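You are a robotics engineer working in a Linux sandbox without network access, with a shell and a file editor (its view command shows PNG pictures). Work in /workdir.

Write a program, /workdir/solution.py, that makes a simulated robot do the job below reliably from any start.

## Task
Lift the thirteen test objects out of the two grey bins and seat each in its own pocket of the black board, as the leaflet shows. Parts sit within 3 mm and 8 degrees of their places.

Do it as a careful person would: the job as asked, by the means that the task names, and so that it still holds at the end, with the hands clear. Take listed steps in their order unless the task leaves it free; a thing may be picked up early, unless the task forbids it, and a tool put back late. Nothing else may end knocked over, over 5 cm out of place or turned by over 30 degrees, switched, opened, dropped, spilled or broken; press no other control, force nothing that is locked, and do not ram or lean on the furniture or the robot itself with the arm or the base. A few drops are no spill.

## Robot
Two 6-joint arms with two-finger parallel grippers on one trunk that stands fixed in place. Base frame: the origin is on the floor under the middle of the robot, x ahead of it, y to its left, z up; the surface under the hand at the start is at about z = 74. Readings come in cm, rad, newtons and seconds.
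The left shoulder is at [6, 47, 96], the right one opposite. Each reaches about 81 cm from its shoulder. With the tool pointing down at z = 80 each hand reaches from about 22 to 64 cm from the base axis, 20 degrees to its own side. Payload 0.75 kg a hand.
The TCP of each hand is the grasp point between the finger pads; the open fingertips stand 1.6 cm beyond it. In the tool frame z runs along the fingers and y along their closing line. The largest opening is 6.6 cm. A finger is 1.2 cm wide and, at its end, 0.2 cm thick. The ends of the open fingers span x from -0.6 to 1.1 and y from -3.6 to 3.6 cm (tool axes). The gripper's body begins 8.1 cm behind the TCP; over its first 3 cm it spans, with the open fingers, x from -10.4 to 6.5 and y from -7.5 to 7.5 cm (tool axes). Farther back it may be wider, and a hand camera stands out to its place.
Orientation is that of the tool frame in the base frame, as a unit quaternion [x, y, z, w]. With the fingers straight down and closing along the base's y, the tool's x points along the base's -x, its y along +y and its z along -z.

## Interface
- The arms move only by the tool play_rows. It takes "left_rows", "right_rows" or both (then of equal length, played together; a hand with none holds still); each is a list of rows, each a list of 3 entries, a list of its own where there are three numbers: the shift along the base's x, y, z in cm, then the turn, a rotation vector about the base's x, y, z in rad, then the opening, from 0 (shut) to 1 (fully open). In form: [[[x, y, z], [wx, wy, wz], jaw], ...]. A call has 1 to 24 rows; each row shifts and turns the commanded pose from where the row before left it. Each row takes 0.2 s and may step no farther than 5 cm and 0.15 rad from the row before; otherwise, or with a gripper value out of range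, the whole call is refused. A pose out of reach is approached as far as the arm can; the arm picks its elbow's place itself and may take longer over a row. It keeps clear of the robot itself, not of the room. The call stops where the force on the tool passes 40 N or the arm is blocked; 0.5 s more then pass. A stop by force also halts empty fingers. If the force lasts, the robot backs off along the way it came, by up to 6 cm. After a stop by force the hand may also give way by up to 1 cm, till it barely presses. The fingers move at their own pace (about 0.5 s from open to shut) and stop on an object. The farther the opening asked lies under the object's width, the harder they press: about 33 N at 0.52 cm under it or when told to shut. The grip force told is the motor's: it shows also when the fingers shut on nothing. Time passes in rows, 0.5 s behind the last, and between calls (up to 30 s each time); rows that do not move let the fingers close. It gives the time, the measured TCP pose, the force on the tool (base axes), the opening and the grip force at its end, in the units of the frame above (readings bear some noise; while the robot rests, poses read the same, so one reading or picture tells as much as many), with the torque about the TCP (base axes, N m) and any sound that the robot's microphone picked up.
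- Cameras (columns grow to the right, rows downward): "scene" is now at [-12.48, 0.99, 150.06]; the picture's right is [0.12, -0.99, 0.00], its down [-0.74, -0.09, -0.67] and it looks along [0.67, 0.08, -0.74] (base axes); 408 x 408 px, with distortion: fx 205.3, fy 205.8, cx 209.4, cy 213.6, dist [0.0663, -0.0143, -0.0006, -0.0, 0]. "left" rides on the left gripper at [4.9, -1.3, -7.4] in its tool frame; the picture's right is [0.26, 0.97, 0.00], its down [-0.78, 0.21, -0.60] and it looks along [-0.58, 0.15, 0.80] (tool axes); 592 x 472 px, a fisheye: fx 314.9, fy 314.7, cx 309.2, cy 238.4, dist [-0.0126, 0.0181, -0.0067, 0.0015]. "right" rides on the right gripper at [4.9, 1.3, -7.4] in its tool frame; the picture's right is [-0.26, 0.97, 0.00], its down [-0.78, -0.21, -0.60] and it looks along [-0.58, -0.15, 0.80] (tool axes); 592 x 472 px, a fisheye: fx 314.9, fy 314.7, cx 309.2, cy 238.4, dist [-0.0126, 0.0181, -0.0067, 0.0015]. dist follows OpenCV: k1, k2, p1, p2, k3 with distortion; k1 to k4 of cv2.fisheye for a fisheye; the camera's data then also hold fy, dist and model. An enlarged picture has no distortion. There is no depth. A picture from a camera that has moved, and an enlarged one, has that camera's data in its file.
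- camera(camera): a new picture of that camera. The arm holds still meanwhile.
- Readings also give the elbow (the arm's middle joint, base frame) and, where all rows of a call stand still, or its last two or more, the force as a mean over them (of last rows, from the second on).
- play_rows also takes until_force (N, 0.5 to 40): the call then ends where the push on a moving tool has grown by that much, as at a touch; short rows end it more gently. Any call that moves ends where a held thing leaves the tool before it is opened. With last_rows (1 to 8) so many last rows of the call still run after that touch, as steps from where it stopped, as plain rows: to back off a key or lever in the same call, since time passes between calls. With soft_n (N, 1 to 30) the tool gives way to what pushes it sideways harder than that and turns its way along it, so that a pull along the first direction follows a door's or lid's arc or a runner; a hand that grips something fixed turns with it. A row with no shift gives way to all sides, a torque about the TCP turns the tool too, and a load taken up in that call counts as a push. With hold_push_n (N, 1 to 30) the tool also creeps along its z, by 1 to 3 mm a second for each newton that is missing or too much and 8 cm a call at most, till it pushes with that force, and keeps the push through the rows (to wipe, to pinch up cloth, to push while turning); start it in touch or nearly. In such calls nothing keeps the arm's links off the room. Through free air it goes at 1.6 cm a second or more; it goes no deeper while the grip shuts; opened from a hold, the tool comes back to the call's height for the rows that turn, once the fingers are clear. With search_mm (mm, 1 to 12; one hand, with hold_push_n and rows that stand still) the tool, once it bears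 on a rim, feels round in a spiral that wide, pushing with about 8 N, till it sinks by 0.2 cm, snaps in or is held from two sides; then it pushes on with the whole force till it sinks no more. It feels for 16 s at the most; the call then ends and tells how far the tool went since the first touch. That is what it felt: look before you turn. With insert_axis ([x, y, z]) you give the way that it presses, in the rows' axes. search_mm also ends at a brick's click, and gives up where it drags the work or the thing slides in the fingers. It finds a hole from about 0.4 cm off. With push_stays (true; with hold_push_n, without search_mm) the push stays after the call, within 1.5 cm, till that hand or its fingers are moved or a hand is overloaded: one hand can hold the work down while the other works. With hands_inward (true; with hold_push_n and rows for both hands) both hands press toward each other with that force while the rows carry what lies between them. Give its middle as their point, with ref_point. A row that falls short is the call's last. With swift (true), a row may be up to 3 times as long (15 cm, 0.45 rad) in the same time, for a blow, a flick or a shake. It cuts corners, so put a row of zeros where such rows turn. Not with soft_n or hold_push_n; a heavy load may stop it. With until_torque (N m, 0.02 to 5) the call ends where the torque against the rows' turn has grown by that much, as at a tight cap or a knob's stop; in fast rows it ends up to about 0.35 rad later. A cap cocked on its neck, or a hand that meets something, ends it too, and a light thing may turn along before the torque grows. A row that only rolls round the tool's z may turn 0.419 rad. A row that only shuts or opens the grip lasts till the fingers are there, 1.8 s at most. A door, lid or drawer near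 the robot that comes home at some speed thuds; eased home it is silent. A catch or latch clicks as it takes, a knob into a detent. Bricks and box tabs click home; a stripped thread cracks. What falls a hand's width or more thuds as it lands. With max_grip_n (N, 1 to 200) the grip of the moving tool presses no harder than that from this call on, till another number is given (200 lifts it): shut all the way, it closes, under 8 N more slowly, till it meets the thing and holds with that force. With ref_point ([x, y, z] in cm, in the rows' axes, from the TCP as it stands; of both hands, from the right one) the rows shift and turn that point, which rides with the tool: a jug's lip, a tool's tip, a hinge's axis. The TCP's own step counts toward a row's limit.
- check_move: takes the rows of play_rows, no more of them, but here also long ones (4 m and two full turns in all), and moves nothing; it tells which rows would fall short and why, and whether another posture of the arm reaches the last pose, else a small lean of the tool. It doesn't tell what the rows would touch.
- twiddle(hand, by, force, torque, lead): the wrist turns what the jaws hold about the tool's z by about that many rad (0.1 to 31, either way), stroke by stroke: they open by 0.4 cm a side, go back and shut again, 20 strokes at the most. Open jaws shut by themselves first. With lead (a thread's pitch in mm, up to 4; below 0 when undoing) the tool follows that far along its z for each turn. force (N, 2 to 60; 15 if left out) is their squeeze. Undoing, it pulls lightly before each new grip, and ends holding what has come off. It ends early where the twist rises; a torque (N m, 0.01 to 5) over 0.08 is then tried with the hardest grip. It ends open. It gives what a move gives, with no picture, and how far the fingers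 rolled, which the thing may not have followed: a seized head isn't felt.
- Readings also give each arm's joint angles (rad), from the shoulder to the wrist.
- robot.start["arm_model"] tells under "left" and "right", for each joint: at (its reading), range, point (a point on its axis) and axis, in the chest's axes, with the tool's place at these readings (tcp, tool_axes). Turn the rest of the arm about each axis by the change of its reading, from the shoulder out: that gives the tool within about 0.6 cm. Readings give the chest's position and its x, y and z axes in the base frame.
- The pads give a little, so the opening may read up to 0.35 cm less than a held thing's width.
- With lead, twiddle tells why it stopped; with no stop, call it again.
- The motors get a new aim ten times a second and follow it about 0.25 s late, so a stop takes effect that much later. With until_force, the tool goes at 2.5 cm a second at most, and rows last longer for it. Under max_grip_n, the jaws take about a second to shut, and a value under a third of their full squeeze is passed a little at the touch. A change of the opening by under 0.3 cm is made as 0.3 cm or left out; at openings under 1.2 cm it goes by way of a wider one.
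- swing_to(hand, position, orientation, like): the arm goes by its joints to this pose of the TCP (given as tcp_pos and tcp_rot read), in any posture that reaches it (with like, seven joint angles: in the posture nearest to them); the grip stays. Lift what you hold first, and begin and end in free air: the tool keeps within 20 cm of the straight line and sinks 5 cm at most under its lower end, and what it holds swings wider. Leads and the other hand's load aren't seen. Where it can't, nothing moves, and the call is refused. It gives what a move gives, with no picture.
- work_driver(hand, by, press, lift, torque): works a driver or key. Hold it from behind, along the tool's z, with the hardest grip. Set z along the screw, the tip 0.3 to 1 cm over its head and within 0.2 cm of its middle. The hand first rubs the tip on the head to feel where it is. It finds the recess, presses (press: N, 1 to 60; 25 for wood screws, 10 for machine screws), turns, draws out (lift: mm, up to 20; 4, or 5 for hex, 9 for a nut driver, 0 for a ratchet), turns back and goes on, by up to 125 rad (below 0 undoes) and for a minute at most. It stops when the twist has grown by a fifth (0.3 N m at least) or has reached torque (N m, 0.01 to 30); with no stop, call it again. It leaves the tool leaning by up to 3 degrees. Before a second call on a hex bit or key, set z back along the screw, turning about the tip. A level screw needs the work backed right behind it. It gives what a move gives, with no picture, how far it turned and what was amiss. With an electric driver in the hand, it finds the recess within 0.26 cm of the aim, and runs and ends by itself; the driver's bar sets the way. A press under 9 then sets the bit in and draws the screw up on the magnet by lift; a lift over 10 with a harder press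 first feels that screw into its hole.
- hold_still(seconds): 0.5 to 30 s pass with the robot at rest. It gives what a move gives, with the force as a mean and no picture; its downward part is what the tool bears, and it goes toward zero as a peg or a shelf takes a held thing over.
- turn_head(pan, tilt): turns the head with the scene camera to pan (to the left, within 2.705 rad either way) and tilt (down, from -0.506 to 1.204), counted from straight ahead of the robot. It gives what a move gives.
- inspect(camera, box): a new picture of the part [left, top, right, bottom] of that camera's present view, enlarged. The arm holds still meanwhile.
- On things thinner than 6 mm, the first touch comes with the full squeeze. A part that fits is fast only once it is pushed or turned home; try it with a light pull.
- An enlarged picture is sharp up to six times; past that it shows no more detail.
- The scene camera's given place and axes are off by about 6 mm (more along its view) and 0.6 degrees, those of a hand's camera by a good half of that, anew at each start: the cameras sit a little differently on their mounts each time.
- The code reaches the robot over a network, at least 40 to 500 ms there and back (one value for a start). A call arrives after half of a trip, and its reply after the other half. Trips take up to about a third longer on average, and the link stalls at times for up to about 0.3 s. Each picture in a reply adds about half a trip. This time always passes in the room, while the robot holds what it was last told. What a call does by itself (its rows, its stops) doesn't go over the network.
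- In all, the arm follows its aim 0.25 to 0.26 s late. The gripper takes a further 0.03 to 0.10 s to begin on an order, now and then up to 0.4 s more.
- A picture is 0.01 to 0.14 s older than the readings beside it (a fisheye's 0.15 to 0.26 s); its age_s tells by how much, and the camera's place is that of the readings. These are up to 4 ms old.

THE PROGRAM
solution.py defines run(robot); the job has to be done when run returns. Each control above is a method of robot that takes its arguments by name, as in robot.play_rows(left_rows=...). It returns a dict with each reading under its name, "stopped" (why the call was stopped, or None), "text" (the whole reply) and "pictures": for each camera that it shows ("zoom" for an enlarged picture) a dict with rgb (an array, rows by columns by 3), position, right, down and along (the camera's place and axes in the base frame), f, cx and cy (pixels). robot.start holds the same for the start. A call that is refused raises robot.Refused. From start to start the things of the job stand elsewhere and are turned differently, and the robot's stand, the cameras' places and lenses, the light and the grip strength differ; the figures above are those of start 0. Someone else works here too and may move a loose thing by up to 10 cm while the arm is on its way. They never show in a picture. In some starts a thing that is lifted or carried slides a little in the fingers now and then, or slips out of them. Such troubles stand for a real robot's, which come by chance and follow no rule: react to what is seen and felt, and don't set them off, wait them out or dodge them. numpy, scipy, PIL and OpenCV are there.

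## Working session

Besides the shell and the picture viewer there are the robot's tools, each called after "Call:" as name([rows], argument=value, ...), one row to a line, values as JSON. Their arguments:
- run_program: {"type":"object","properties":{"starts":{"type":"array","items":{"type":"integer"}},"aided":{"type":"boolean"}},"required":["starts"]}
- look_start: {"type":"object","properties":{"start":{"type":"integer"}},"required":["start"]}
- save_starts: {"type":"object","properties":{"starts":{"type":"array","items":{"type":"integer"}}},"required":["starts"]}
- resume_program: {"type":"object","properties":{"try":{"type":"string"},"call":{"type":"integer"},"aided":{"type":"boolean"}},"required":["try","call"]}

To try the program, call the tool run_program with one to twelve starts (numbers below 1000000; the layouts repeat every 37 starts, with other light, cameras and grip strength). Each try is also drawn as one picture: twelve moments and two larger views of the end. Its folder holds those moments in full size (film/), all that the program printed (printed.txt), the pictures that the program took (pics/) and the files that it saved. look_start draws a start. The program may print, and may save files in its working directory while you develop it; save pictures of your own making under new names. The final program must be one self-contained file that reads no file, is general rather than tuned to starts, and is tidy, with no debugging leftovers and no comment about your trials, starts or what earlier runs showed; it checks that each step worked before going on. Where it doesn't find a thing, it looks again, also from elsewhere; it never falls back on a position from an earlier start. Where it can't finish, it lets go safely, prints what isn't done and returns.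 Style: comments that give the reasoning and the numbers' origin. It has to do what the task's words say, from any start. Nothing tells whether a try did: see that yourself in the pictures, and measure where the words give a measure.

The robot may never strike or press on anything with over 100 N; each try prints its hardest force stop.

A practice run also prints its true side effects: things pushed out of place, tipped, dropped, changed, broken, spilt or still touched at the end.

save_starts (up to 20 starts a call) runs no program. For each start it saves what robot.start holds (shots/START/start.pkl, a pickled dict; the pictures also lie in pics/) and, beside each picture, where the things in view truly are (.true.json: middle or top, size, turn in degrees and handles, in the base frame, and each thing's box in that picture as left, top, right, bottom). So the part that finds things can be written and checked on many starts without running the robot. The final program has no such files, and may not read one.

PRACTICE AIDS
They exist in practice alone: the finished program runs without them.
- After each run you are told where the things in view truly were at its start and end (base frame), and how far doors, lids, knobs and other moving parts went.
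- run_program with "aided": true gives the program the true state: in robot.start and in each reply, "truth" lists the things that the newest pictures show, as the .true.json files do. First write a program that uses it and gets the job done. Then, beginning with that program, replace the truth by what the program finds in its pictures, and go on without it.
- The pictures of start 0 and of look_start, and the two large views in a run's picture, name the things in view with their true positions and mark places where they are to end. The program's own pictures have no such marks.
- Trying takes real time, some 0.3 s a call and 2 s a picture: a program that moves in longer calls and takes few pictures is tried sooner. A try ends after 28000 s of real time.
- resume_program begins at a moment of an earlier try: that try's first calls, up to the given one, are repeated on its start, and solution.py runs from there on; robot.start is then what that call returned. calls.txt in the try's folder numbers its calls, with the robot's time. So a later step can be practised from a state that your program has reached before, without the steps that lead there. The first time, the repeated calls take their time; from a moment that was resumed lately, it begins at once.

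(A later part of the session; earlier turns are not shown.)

```bash
cd /workdir && ls && ls dev src runs && cat build.sh && wc -l src/*.py
```

```text
build.sh
dev
pics
runs
shots
solution.py
src
start0
dev:
__pycache__
a.png
b.png
base.py
bins0.pkl
board0.pkl
c1.py
c2.py
c3.py
c4.py
c5.py
c6.py
f1.py
f2.py
finger.pkl
fr1.py
fr2.py
fr3.py
fr4.py
hooks.py
ins.py
k1.py
k2.py
lib0.py
m1.py
m2.py
m3.py
m4.py
mv.py
objviews.pkl
pl1.py
pl2.py
pl3.py
rights.png
s1.py
s2.py
s3.py
s4.py
s5.py
s6.py
sc.pkl
scene0.pkl
scenes.png
sm.py
sol.py
solution_013.py
v1.py
v2.py
v3.py
v4.py
v5.py
vl.py

runs:
002_start1
003_start0
004_start0
005_start0
006_start0
006_start1
006_start2
007_start1
007_start2
007_start3
007_start6
007_start7
008_start0
009_start0
010_start0
011_start0
012_start1
013_start0
014_start10
014_start6
015_start10
015_start6
016_start10
016_start47
016_start84
017_start38
017_start39
017_start40
017_start41
018_start42
018_start44
018_start45
018_start46
018_start48
019_start38
019_start39
019_start44
019_start48
019_start84
020_start12
020_start13
020_start14
020_start15
020_start16
020_start17

src:
__pycache__
p1_geometry.py
p2_models.py
p3_vision.py
p4_arm.py
p5_plan.py
p6_workplace.py
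p7_job.py
#!/bin/bash
# build.sh -> dev/sol.py (library); build.sh final -> solution.py ; build.sh dev -> solution.py with logging
cd /workdir
python - "$1" <<'PY'
import glob,sys
text="\n\n\n".join(open(f).read().strip("\n") for f in sorted(glob.glob('src/p[0-9]_*.py')))+"\n"
open('dev/sol.py','w').write(text)
if sys.argv[1]=='final': open('solution.py','w').write(text)
if sys.argv[1]=='dev': open('solution.py','w').write(text+"\n\n"+open('dev/hooks.py').read())
PY
   166 src/p1_geometry.py
   389 src/p2_models.py
   307 src/p3_vision.py
   241 src/p4_arm.py
   161 src/p5_plan.py
   213 src/p6_workplace.py
   369 src/p7_job.py
  1846 total
```

```bash
cd /workdir && cat src/p6_workplace.py
```

```text
# ----------------------------------------------------------------------------------------------
# The workplace: what stands where, and the looks that tell it.
# ----------------------------------------------------------------------------------------------

# How far a part may be from where it was last seen: on a level floor, askew, and in its pocket's play.
LEVEL = spread((0.15, 0.15, 0.02), (0.3, 0.3, 2))
ASKEW = spread(0.25, 4)
SEATED = spread((0.06, 0.06, 0.03), (0.5, 0.5, 1.5))


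def placed(solid, T, sigma):
    """A part at rest. Turns mean nothing for the ball, whose grips are counted from no turn."""
    if isinstance(solid, Ball):
        return Body(solid, pose(t=T[:3, 3]), sigma * [1, 1, 1, 1e-3, 1e-3, 1e-3])
    return Body(solid, T, sigma)


class Workplace:
    def __init__(self, robot):
        self.robot, self.arms = robot, [Arm(robot, "left"), Arm(robot, "right")]
        self.board, self.bins, self.scene, self.wide = None, [], None, None
        self.parts = {}  # the parts that rest somewhere known, as Bodies
        self.seated = set()
        self.last_seen = {}  # where each missing part was
        self.mirages = []  # (solid, position) of finds that a closer look didn't bear out
        self.casts = {}  # each camera's colour cast

    def seat(self, solid):
        return self.board.T @ self.board.model.seat(solid)

    def bodies(self, without=()):
        return [self.board, *self.bins, *[part for solid, part in self.parts.items() if solid not in without]]

    def terrain(self, without=()):
        if self.board is None:
            return Terrain([])
        floors = [Convex(np.vstack([at_height(box.model.floor, z) for z in (0, -1)])).at(box.T) for box in self.bins]
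        # The leaflet leans back from at least 2 cm behind the board; this wedge takes it in wherever it stands.
        leaflet = Convex([(x, y, z) for x in (-38, 38) for y, z in ((12.5, -2), (27, 25), (35, 25), (35, -2))])
        return Terrain([lump for body in self.bodies(without) for lump in body.lumps] + floors + [leaflet.at(self.board.T)])

    def lose(self, solid, position):
        self.parts.pop(solid, None)
        self.seated.discard(solid)
        self.last_seen[solid] = np.r_[position[:2], Board.TOP_Z]

    def tint(self, name, view, camera):
        """Gives a view its camera's colour cast, taken from the board and the bins, which are nearly neutral."""
        uv = view.pixels(camera, np.vstack([moved(body.T, at_height(grid((10, 1), (10, 1)), 0))
                                            for body in (self.board, *self.bins)]))
        if view.contains(uv).sum() > 200:
            self.casts[name] = np.median(view.chromas(uv[view.contains(uv)]), 0) - chroma((128, 131, 136))
        view.white = self.casts.get(name, view.white)
        return view

    def search(self, view, camera, solids, middle, half, askew=False, blockers=(), least=0.55):
        """Seeks some parts in a square round `middle`. A find that scores over `least` replaces what was known."""
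        step = 2.3 * length(middle - camera[:3, 3]) / view.f[0]
        spots = at_height(grid((half, step), (half, step)) + middle[:2], TABLE_Z)
        for body, outline in [(self.board, self.board.model.outline)] + [(box, box.model.floor) for box in self.bins]:
            spots[inside(outline, moved(inverse(body.T), spots)), 2] = body.T[2, 3]
        sigma = spread(0.4, 8) if askew else spread((0.25, 0.25, 0.03), (0.5, 0.5, 6))
        sought = set(solids)

        def rank(body):
            """Of two finds that score alike, the one nearer to where the part was is the likelier."""
            return 0.01 * length(body.T[:3, 3] - self.last_seen.get(body.model, body.T[:3, 3])) - body.score

        # Coloured parts come first; what they explain can't then be taken for a grey one.
        for coloured in sorted({solid.coloured for solid in solids}, reverse=True):
            known = self.bodies(sought)
            rest = view if coloured else view.without(camera, known, blockers)
            lumps = [*blockers, *[lump for body in known[1:] for lump in body.lumps]]
            candidates = [body for solid in solids if solid.coloured == coloured for body in find_part(
                solid, rest, camera, spots, solid.slants() if askew else solid.downs if solid in self.last_seen
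                else solid.downs[:1], sigma, lumps)]
            for body in sorted(candidates, key=rank):
                solid = body.model
                refuted = not blockers and any(other is solid and length(body.T[:3, 3] - spot) < 1.5 for other, spot in self.mirages)
                if body.score > least + 0.15 * askew and solid in sought and not refuted and self.has_room(body, sought, askew):
                    self.parts[solid] = placed(solid, body.T, ASKEW if askew else LEVEL)
                    sought.discard(solid)
        return not sought

    def has_room(self, part, without, askew):
        """Whether a part reaches no farther into other things than a fit can be off. Askew, it may dip into a pocket."""
        points = np.vstack([lump.centre + share * (lump.corners - lump.centre) for lump in part.lumps for share in (0.3, 0.65, 1)])
        return all(lump.distance(points).min() > (-0.12 if isinstance(body.model, Bin) and not askew else -0.5)
                   for body in self.bodies(without)[askew:] for lump in body.lumps)

    # The scene camera.

    def zoom(self, point, half):
        """An enlarged picture that takes in `half` cm to either side of a point."""
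        middle = self.wide.pixels(self.scene.T, np.array(point, float))
        size = max(half * self.wide.f[0] / (self.scene.T[:3, 2] @ (point - self.scene.T[:3, 3])), self.wide.size[0] / 12)
        left, top = np.clip(middle - size, 0, self.wide.size - 2 * size)
        box = [int(round(side)) for side in (left, top, left + 2 * size, top + 2 * size)]
        return View(self.robot.inspect(camera="scene", box=box)["pictures"]["zoom"])

    def survey(self):
        """Finds the board, the bins and the parts. The board's measured pose anchors all other poses."""
        for pan in (0, 0.25, -0.25):
            self.robot.turn_head(pan=pan, tilt=0.85)
            self.wide = View(self.robot.camera(camera="scene")["pictures"]["scene"])
            self.scene = Body(None, self.wide.given, spread(0.8, 0.6))
            found = find_board(self.zoom(np.array([55, 50 * pan, Board.TOP_Z]), 38), self.scene, Board())
            if found.support > 0.6:
                break
        else:
            raise Trouble("the board isn't in sight")
        # The board is level and of known height, so what the fit says otherwise is the camera's error.
        level = flat_pose(*found.T[:2, 3], Board.TOP_Z, np.arctan2(found.T[1, 0], found.T[0, 0]))
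        self.scene.T = level @ inverse(found.T) @ self.scene.T
        board = Body(found.model, level, spread((1, 1, 0), (0, 0, 1)))
        bins = [Body(Bin(), level @ pose(t=(x, 0, Bin.FLOOR_Z - Board.TOP_Z)), spread((1, 1, 0), (0, 0, 1)))
                for x in (-Bin.OFFSET, Bin.OFFSET)]
        views = [self.zoom(body.T[:3, 3], 20) for body in (board, *bins)]
        fit(views, self.scene, [board, *bins], looseness=0.3)
        self.board, *self.bins = (Body(body.model, body.T) for body in (board, *bins))
        self.seated = board.model.filled
        # A weak find in one bin is believed only if the other has nothing better.
        for least, (view, box) in itertools.product((0.7, 0.55), list(zip(views[1:], self.bins))):
            missing = [solid for solid in SOLIDS if solid not in self.parts]
            self.search(self.tint("scene", view, self.scene.T), self.scene.T, missing, box.T[:3, 3], 13, least=least)

    # The hand cameras.

    def picture(self, arm):
        return View(self.robot.camera(camera=arm.name)["pictures"][arm.name])

    def fingers(self, arm):
        """The fingers, in the hand camera's frame."""
        return [lump.at(inverse(arm.mount)) for lump in arm.gripper.lumps]

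    def calibrate(self, arm):
        """Finds where the camera sits on its mount, from the outlines of the open fingers."""
        view, camera = self.picture(arm), Body(None, arm.mount, spread((0.25, 0.25, 0.35), 0.15))
        shifts = grid((0.7, 0.07), (0.7, 0.07), (0.9, 0.15))
        camera.T = inverse(best_shift(view, camera.T, arm.gripper, np.eye(4), shifts)[1]) @ camera.T
        if fit([view], camera, [Body(arm.gripper, np.eye(4))], looseness=0.3) < 0.5:
            return False
        arm.mount = camera.T
        return True

    def measure_cargo(self, arm, view):
        """Finds how the part lies in the fingers. It can slide between the pads and swing about them."""
        solid, last, camera = arm.cargo.model, arm.cargo.T, Body(None, arm.mount)
        blockers = [*arm.gripper.lumps, self.board.model.rim.at(inverse(arm.tool) @ self.board.T)]
        lumps = [lump.at(inverse(arm.mount)) for lump in blockers]
        swings = 0 if isinstance(solid, Ball) else 1
        sigma = spread((0.25, 0.08, 0.25), swings * np.array([1.5, 4, 2.5]))
        # Its pocket's floor has the part's colour, so poses are judged by edges of any colour.
        plain = copy.copy(view)
        plain.colour_blind = True

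        def judged(T):
            body = Body(solid, T, sigma / 10)
            fit([plain], camera, [body], lumps, 0, 2)
            return body

        def fitted(T, looseness):
            body = Body(solid, T, sigma)
            fit([view], camera, [body], lumps, looseness)
            return judged(body.T)

        def better(known, rival):
            """Slides are rare, so a rival has to be clearly better."""
            return rival if rival.evidence > 1.15 * known.evidence and rival.support > known.support + 0.15 else known

        best = better(judged(last), fitted(last, 0.5)) if arm.cargo.support else fitted(last, 0.5)
        if best.support < max(0.88 * arm.cargo.support, 0.7):
            shifts = grid((2, 0.09), (0, 1), (2, 0.09))
            turns = np.vstack([grid((0, 1), (swings * 48, 4), (0, 1)), grid((swings * 16, 8), (0, 1), (swings * 16, 8))])
            candidates = [best_shift(view, arm.mount, solid, nudged(last, np.r_[0, 0, 0, angles * DEG]), shifts, blockers, 8)
                          for angles in turns]
            rivals = [fitted(T, 0.3) for T in distinct(candidates, 8, 0.4)]
            best = better(best, max(rivals, key=lambda body: body.evidence))
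        arm.cargo = best

    def look(self, arm):
        """Takes a hand picture; learns where the hand truly is, and where the parts in view are."""
        view, blockers = self.picture(arm), self.fingers(arm)
        if arm.cargo:
            self.measure_cargo(arm, view)
            blockers += [lump.at(inverse(arm.mount)) for lump in arm.cargo.lumps]
        camera, bodies = arm.expected_camera(), self.bodies()
        sure = camera.prior.diagonal()[3:].max() < (1.2 * DEG) ** 2

        def fitted(T, looseness):
            camera.T = T
            for body in bodies:
                body.T = body.expected
            return fit([view], camera, bodies, blockers, looseness)

        if not sure or fitted(camera.expected, 1.0) < 0.4:
            unmoved = Body(None, camera.expected, camera.prior)
            starts = (T for reach in (3.5, 8) for T in aim_camera(view, unmoved, bodies, blockers, reach))
            # Where little is in view, the expected pose is worth more than a poor match elsewhere.
            if not any(fitted(T, 0.7) > 0.55 for T in starts):
                fitted(camera.expected, 0.5)
                if not sure:
                    camera.T, camera.covariance = camera.expected, camera.prior
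                    for body in bodies:
                        body.support = 0.0
        arm.learn(camera)
        for solid, part in self.parts.items():
            part.T = part.expected = part.T if part.support > 0.45 and solid not in self.seated else part.expected
        return self.tint(arm.name, view, camera.T)

    def hand_search(self, arm, view, solids, middle, **options):
        blockers = [lump.at(arm.tool) for lump in arm.gripper.lumps]
        return self.search(view, arm.tool @ arm.mount, solids, middle, 12, blockers=blockers, **options)
```

```bash
cd /workdir && cat src/p7_job.py
```

```text
# ----------------------------------------------------------------------------------------------
# The job.
# ----------------------------------------------------------------------------------------------

ROWS = [SOLIDS[:4], SOLIDS[4:9], SOLIDS[9:]]  # the leaflet's steps


class Job(Workplace):
    def __init__(self, robot):
        super().__init__(robot)
        self.grips, self.given_up = {}, set()

    # Getting ready.

    @staticmethod
    def hanging(heading=0.0, lean=0.0):
        """The turn of a hand that hangs down with its camera toward the robot, and leans out by `lean`."""
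        return about(2, heading) @ about(1, -lean) @ np.diag([-1.0, 1, -1])

    def rest_pose(self, arm):
        """Beside the robot: clear of the other arm and of the scene camera's view."""
        return pose(self.hanging(), (24, 54 * arm.side, 102))

    def park(self, arm):
        if length(gap(self.rest_pose(arm), arm.tool)[:3]) > 5:
            arm.travel(self.rest_pose(arm), self.terrain())

    def make_way(self, arm):
        self.park(self.arms[arm is self.arms[0]])

    def prepare(self):
        for arm in self.arms:
            arm.swing(self.rest_pose(arm))
        self.survey()
        for arm in self.arms[::-1]:
            calibrated, good_looks = self.calibrate(arm), 0
            self.make_way(arm)
            # Till its errors are known a hand stays high, where they only seem to turn the picture.
            for x, y, z, lean, heading in ((-13, 24, 18, 0, 0), (-8, 16, 11, 25, -35), (-16, 12, 14, 15, -20),
                                           (-10, 20, 12, 20, -50), (-14, 6, 12, 30, -30)):
                R = self.hanging(heading * arm.side * DEG, lean * DEG)
                arm.travel(pose(R, self.board.T[:3, 3] + (x, y * arm.side, z)), self.terrain())
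                calibrated = calibrated or self.calibrate(arm)
                self.look(arm)
                good_looks += self.board.support > 0.6
                if good_looks == 2:
                    break
            else:
                raise Trouble(f"the {arm.name} camera can't tell where it is")

    # Finding what has gone missing.

    def peer(self, point):
        """Brings a hand camera to where it sees `point` from 22 cm, just ahead of the fingertips."""
        options = []
        for arm in self.arms:
            heading = np.arctan2(*(point - arm.shoulder)[1::-1])
            tools = pose(self.hanging(heading, np.arange(0, 51, 10) * DEG), point) @ pose(t=(3, 0, -14))
            options += zip(posture_cost(arm, tools), [arm] * len(tools), tools)
        cost, arm, tool = min(options, key=lambda option: option[0])
        if cost < HOPELESS:
            self.make_way(arm)
            arm.jaw = 1.0
            arm.travel(tool, self.terrain())
            return arm, self.look(arm)
        return None, None

    def find(self, solid):
        """Seeks a part where it was, then all over the table, and last of all lying askew anywhere."""
        middle, bins = self.board.T[:3, 3], [box.T[:3, 3] for box in self.bins]
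        likely = [self.last_seen[solid]] if solid in self.last_seen else bins
        near = self.last_seen.setdefault(solid, middle)
        tiles = sorted(middle + at_height(grid((22, 22), (46, 23)) - (3, 0), 0), key=lambda tile: length(tile - near))

        def by_hand(point):
            arm, view = self.peer(point)
            return arm and any(self.hand_search(arm, view, [solid], point, askew=askew) for askew in (False, True))

        def by_scene(point, askew):
            for arm in self.arms:
                self.park(arm)
            view = self.tint("scene", self.zoom(point, 17), self.scene.T)
            return self.search(view, self.scene.T, [solid], point, 13, askew)

        return (any(map(by_hand, likely)) or any(by_scene(tile, False) for tile in tiles)
                or any(map(by_hand, (middle, *bins))) or any(by_scene(tile, True) for tile in tiles))

    # Planning.

    def plans(self, solid):
        """Ever more thorough plans for a part, made only as they are asked for."""
        terrain, seat, seats = self.terrain([solid]), self.seat(solid), {}
        for arm in self.arms:
            # A part is let go 0.3 cm over its pocket's floor. It is aimed 0.05 cm short, because a hand that
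            # meets the chamfer gives way outward: into the pocket from the near side, but onto the rim from the far one.
            # At the end of its reach an arm gains by leaning the part back; with its near edge in the pocket it then tips home.
            foot, inward = seat[:3, 3] - UP * solid.height / 2, unit((arm.shoulder - seat[:3, 3]) * (1 - UP))
            seats[arm] = [(pose(turn(np.cross(UP, inward) * lean * DEG), foot + 0.05 * inward + UP * (0.3 + 0.04 * lean))
                           @ shifted(seat, -foot), cost) for lean, cost in ((0, 0), (4, 5), (8, 12), (12, 24))]
        for thorough, downs in ((False, solid.downs[:1]), (True, solid.downs[:1]), (True, solid.downs)):
            if (solid, thorough) not in self.grips:
                self.grips[solid, thorough] = Grips.of(solid, thorough)
            yield Plan(self.grips[solid, thorough], self.arms, terrain, seats, self.stops(solid, downs))

    def free_spots(self, solid):
        """Spots on the table 8.5 cm before the board, where both arms reach."""
        spots = [np.array([self.board.T[0, 3] - 19, y]) for y in (-14, 0, 14)]
        return [spot for spot in spots if all(length(part.T[:2, 3] - spot) > 7 for part in self.bodies([solid])[3:])]

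    def stops(self, solid, downs):
        stops = [(solid.resting(down, *spot, TABLE_Z, yaw), 12 * isinstance(solid, Ball) + 2 * (down[2] > -1))
                 for spot in self.free_spots(solid) for down in downs for yaw in solid.yaws(down, 15 * DEG)]
        if isinstance(solid, Ball):
            # The ball might roll off the table; the spool's pocket holds it about as deep as its own.
            nest = next(other for other in SOLIDS if other.name == "wooden spool")
            if nest not in self.seated:
                stops.append((pose(t=np.r_[self.seat(nest)[:2, 3], self.seat(solid)[2, 3] + 0.1]), 0))
        return stops

    @staticmethod
    def choose(plans, ask):
        """The first plan whose answer isn't awkward, or else the best, with that answer."""
        answers = []
        for plan in plans:
            answers.append((plan, ask(plan)))
            if answers[-1][1][0] < AWKWARD:
                break
        return min(answers, key=lambda answer: answer[1][0])

    @staticmethod
    def hand_cost(arm, tool, opening, terrain):
        return posture_cost(arm, tool[None])[0] + terrain.cost(moved(tool, arm.gripper.points(opening)))

    # Taking a part.

    def check_parts(self, arm, solid):
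        """Looks ahead, and seeks anew the parts that don't show as expected, since someone may have moved them."""
        view = self.look(arm)
        for other, part in list(self.parts.items()):
            near = other not in self.seated and length(part.T[:3, 3] - arm.tool[:3, 3]) < 16
            if near and part.shown > 0.3 and part.support < (0.6 if other is solid else 0.25):
                self.last_seen[other] = part.T[:3, 3]
                found = self.hand_search(arm, view, [other], part.T[:3, 3], least=max(0.55, part.support + 0.1))
                if other is solid and not found and part.support < 0.35:
                    self.mirages.append((solid, part.T[:3, 3]))
                    self.lose(solid, part.T[:3, 3])
                    raise Trouble(f"the {solid.name} isn't where it was")

    def pick(self, solid):
        """Takes a part up. Returns the arm and the plan, or nothing if the part turns out to be seated."""
        planned = self.parts[solid].T
        plan, (cost, arm, g, tool) = self.choose(self.plans(solid), lambda plan: plan.first_grip(planned))
        if cost >= HOPELESS:
            raise Impossible(f"no grip takes the {solid.name} to its pocket")
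        grip, opening, terrain = inverse(planned) @ tool, plan.grips.openings[g], self.terrain()
        allowed = self.hand_cost(arm, tool, opening, plan.terrain) + 20
        self.make_way(arm)
        arm.rise(terrain)
        arm.jaw = opening / Gripper.FULL
        # The first look is from back along the fingers, which keeps the part in the picture.
        arm.travel(tool @ pose(t=(0, 0, -4)), terrain)
        if length(planned[:3, 3] - self.seat(solid)[:3, 3]) < 0.6 and self.check_seat(arm, solid):
            return None
        for height in (terrain.lift(tool[None], arm.points())[0] - 0.8, 1.0, 0):
            self.check_parts(arm, solid)
            now, terrain = solid.like(self.parts[solid].T, planned), self.terrain([solid])
            # Where the fingertips would graze something, the grip may be up to 0.25 cm shallower.
            tool = now @ grip
            tool = shifted(tool, UP * np.clip(terrain.intrusion(moved(tool, arm.gripper.points(opening)))[0], 0, 0.25))
            if length(gap(now, planned) * [1, 1, 1, 4, 4, 4]) > 1.5 or self.hand_cost(arm, tool, opening, terrain) > allowed:
                raise Trouble(f"the grip planned for the {solid.name} no longer suits")
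            arm.line_to(shifted(tool, UP * height))
        if length(gap(arm.tool, tool)[:3]) > 0.25:
            arm.line_to(tool, touching=True)
        arm.set_jaw(0)
        # The pads give, so the opening reads up to 0.35 cm less than the part's width.
        if not -0.7 < arm.gripper.width - plan.grips.widths[g] < 0.4:
            arm.set_jaw(opening)
            raise Trouble(f"the fingers didn't close on the {solid.name} as expected")
        # Closing centres the part and squares it with the pads.
        held, off = inverse(plan.grips.tools[g]), (inverse(arm.tool) @ now - inverse(grip))[:3, 3]
        arm.cargo = Body(solid, shifted(held, off * [1, 0, 1]))
        del self.parts[solid]
        plan.terrain = self.terrain()
        arm.rise(plan.terrain)
        self.look(arm)
        return arm, plan

    # Putting it down.

    def put(self, arm, plans):
        """Takes the part to its pocket or to a stop, and plans anew whenever it has slid too far in the fingers."""
        solid, plans = arm.cargo.model, list(itertools.islice(plans, 1))
        for _ in range(4):
            plan, (cost, place, tool) = self.choose(itertools.chain(plans, self.plans(solid)), lambda plan: plan.destination(arm))
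            if cost >= HOPELESS:
                break
            plans, aim = [plan], tool @ arm.cargo.T
            allowed = self.hand_cost(arm, tool, arm.gripper.width + 2 * RELEASE, plan.terrain) + 20
            arm.travel(tool, plan.terrain)
            self.look(arm)
            if arm.cargo.support < 0.3:
                break
            if self.lower(arm, aim, plan.terrain, allowed):
                self.let_go(arm, placed(solid, solid.like(place, aim), LEVEL))
                if length(place[:2, 3] - self.seat(solid)[:2, 3]) < 2:
                    self.check_seat(arm, solid)
                return
        self.set_aside(arm)

    def miss(self, arm, place):
        """How far the part's foot is from its place: the worst of its corners sideways, and upward."""
        solid, now = arm.cargo.model, arm.tool @ arm.cargo.T
        wanted = moved(solid.like(place, now), solid.hull.corners)
        off = (moved(now, solid.hull.corners) - wanted)[wanted[:, 2] < wanted[:, 2].min() + 1.0]
        return length(off[:, :2]).max(), off[:, 2].max()

    def lower(self, arm, place, terrain, allowed):
        """Lowers the part to its place, looking after each move. Returns whether it got there."""
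        solid = arm.cargo.model
        depth = terrain.intrusion(moved(place, solid.hull.corners))[0] - Terrain.MARGINS[0, 1]
        in_pocket, start = depth > 0.3, arm.tool

        def move(height, touching=False):
            tool = solid.like(place, start @ arm.cargo.T) @ inverse(arm.cargo.T)
            if self.hand_cost(arm, tool, arm.gripper.width + 2 * RELEASE, terrain) > allowed:
                return False
            arm.line_to(shifted(tool, UP * height), 1.2 if height > depth + 0.5 else 0.4, touching)
            if in_pocket or not touching:
                self.look(arm)
            return True

        if not in_pocket:
            return move(0.7) and move(0.05, touching=True)
        for sunk in (0.4, 0.3, 0.25):  # a foot that is past the chamfer, 0.15 cm deep, can only slide home
            # Play and chamfer take in a foot that is 0.22 cm off, and the way down adds about 0.1 cm.
            for height in (1.0, 0.3, 0.25, 0.2, 0.2):
                if not move(depth + height):
                    return False
                if height < 1 and self.miss(arm, place)[0] < 0.13:
                    break
            if not move(0, touching=True):
                return False
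            if self.miss(arm, place)[1] < depth - sunk:
                return True
        return False

    def let_go(self, arm, part):
        self.parts[part.model], arm.cargo = part, None
        arm.set_jaw(arm.gripper.width + 2 * RELEASE + 0.2)
        arm.rise(self.terrain())

    def set_aside(self, arm):
        """Sets a part that has no place to go on the table just as it is held, to be found and taken anew."""
        solid, terrain = arm.cargo.model, self.terrain()
        spot = min(self.free_spots(solid) or [arm.tool[:2, 3]], key=lambda spot: length(spot - arm.shoulder[:2]))
        heading = np.arctan2(*(spot - arm.shoulder[:2])[::-1])
        tools = pose(self.hanging(heading, np.arange(0, 61, 5) * DEG), np.r_[spot, TABLE_Z]) @ pose(t=-arm.cargo.T[:3, 3])
        tools = shifted(tools, np.outer(terrain.intrusion(moved(tools, arm.points()))[:, 0], UP))
        heights = (tools @ arm.cargo.T)[:, 2, 3]  # the lower its middle, the less it can topple
        tool = tools[np.argmin(posture_cost(arm, tools) + 10 * heights)]
        arm.travel(tool, terrain)
        arm.line_to(tool, 0.6, touching=True)
        self.let_go(arm, placed(solid, arm.tool @ arm.cargo.T, ASKEW))
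        self.lose(solid, spot)

    # Checking.

    def sits(self, view, camera, solid, blockers=()):
        """Fits a part from home up to perched on its pocket's rim. Returns the best fit and whether it is home."""
        seat = solid.like(self.seat(solid), self.parts[solid].T)
        fits = [placed(solid, shifted(seat, UP * z), spread((0.15, 0.15, 0.25), 4)) for z in (0, 0.4, 0.8, 1.2)]
        lumps = [self.board.model.rim.at(self.board.T), *[lump for body in self.bodies([solid])[3:] for lump in body.lumps]]
        for part in fits:
            fit([view], Body(None, camera), [part], [*blockers, *[lump.at(inverse(camera)) for lump in lumps]], 0.5, 4)
        best = max(fits, key=lambda part: part.support + 0.05 * (part is fits[0]))
        off = gap(solid.like(best.T, seat), seat)
        # The task allows 3 mm and 8 degrees; the rest is left for the error of the fit.
        return best, best.support > 0.4 and length(off[:3]) < 0.24 and length(off[3:]) < 6 * DEG

    def check_seat(self, arm, solid):
        """Tells from a hand picture whether the part is home; if not, notes how it lies."""
        seat = solid.like(self.seat(solid), self.parts[solid].T)
        self.parts[solid] = placed(solid, seat, ASKEW)
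        view = self.look(arm)
        best, home = self.sits(view, arm.tool @ arm.mount, solid, self.fingers(arm))
        if home:
            self.parts[solid] = placed(solid, seat, SEATED)
            self.seated.add(solid)
        elif best.support > 0.55:
            self.parts[solid] = placed(solid, best.T, ASKEW)
        else:
            self.lose(solid, seat[:3, 3])
            raise Trouble(f"the {solid.name} isn't in its pocket")
        return home

    def review(self):
        """Goes over the whole board, by the scene camera and by hand where that leaves a doubt."""
        for arm in self.arms:
            self.park(arm)
        view = self.zoom(self.board.T[:3, 3], 20)
        for solid in [solid for solid in SOLIDS if solid in self.seated]:
            if not self.sits(view, self.scene.T, solid)[1]:
                self.seated.discard(solid)
                arm, _ = self.peer(self.seat(solid)[:3, 3])
                if arm:
                    self.attempt(self.check_seat, arm, solid)

    # The whole.

    def attempt(self, step, *arguments):
        """Runs a step; after trouble, sorts out what the hands hold. Returns the trouble, if any."""
        try:
            step(*arguments)
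        except (Trouble, self.robot.Refused) as trouble:
            for arm in self.arms:
                if arm.cargo:
                    arm.read(self.robot.hold_still(seconds=2))  # time for the fingers to close and a part to settle
                    if arm.gripper.width < 0.5:
                        self.lose(arm.cargo.model, arm.tool[:3, 3])
                        arm.cargo = None
            return trouble

    def advance(self, solid):
        """Brings a part one move nearer to its pocket."""
        for arm in self.arms:
            if arm.cargo:
                return self.put(arm, ())
        # Any missing part could be in the hand's way, so all are sought first.
        for other in SOLIDS:
            if other not in self.parts and other not in self.given_up and not self.find(other):
                self.given_up.add(other)
        if solid not in self.parts:
            raise Impossible(f"the {solid.name} can't be found")
        taken = self.pick(solid)
        if taken:
            self.put(taken[0], [taken[1]])

    def do(self):
        """Fills the board row by row. A part that can't be done gets another turn at the end of its row, and at the end."""
        troubles = {}
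        for _ in range(3):
            self.given_up.clear()
            for solid in (solid for row in ROWS for solid in row * 2):
                for _ in range(8):
                    if solid in self.seated:
                        break
                    troubles[solid] = self.attempt(self.advance, solid)
                    if isinstance(troubles[solid], Impossible):
                        break
            for arm in self.arms:
                if arm.cargo:
                    self.attempt(self.set_aside, arm)
            self.attempt(self.review)
            if len(self.seated) == len(SOLIDS):
                break
        return {solid: troubles.get(solid) for solid in SOLIDS if solid not in self.seated}


def run(robot):
    job = Job(robot)
    trouble = job.attempt(job.prepare)
    undone = {solid: trouble for solid in SOLIDS} if trouble else job.do()
    for arm in job.arms:
        job.attempt(job.park, arm)
    for solid, trouble in undone.items():
        print(f"Not done: the {solid.name} isn't in its pocket" + (f" ({trouble})." if trouble else "."))
    if not undone:
        print("All thirteen parts are seated.")
```

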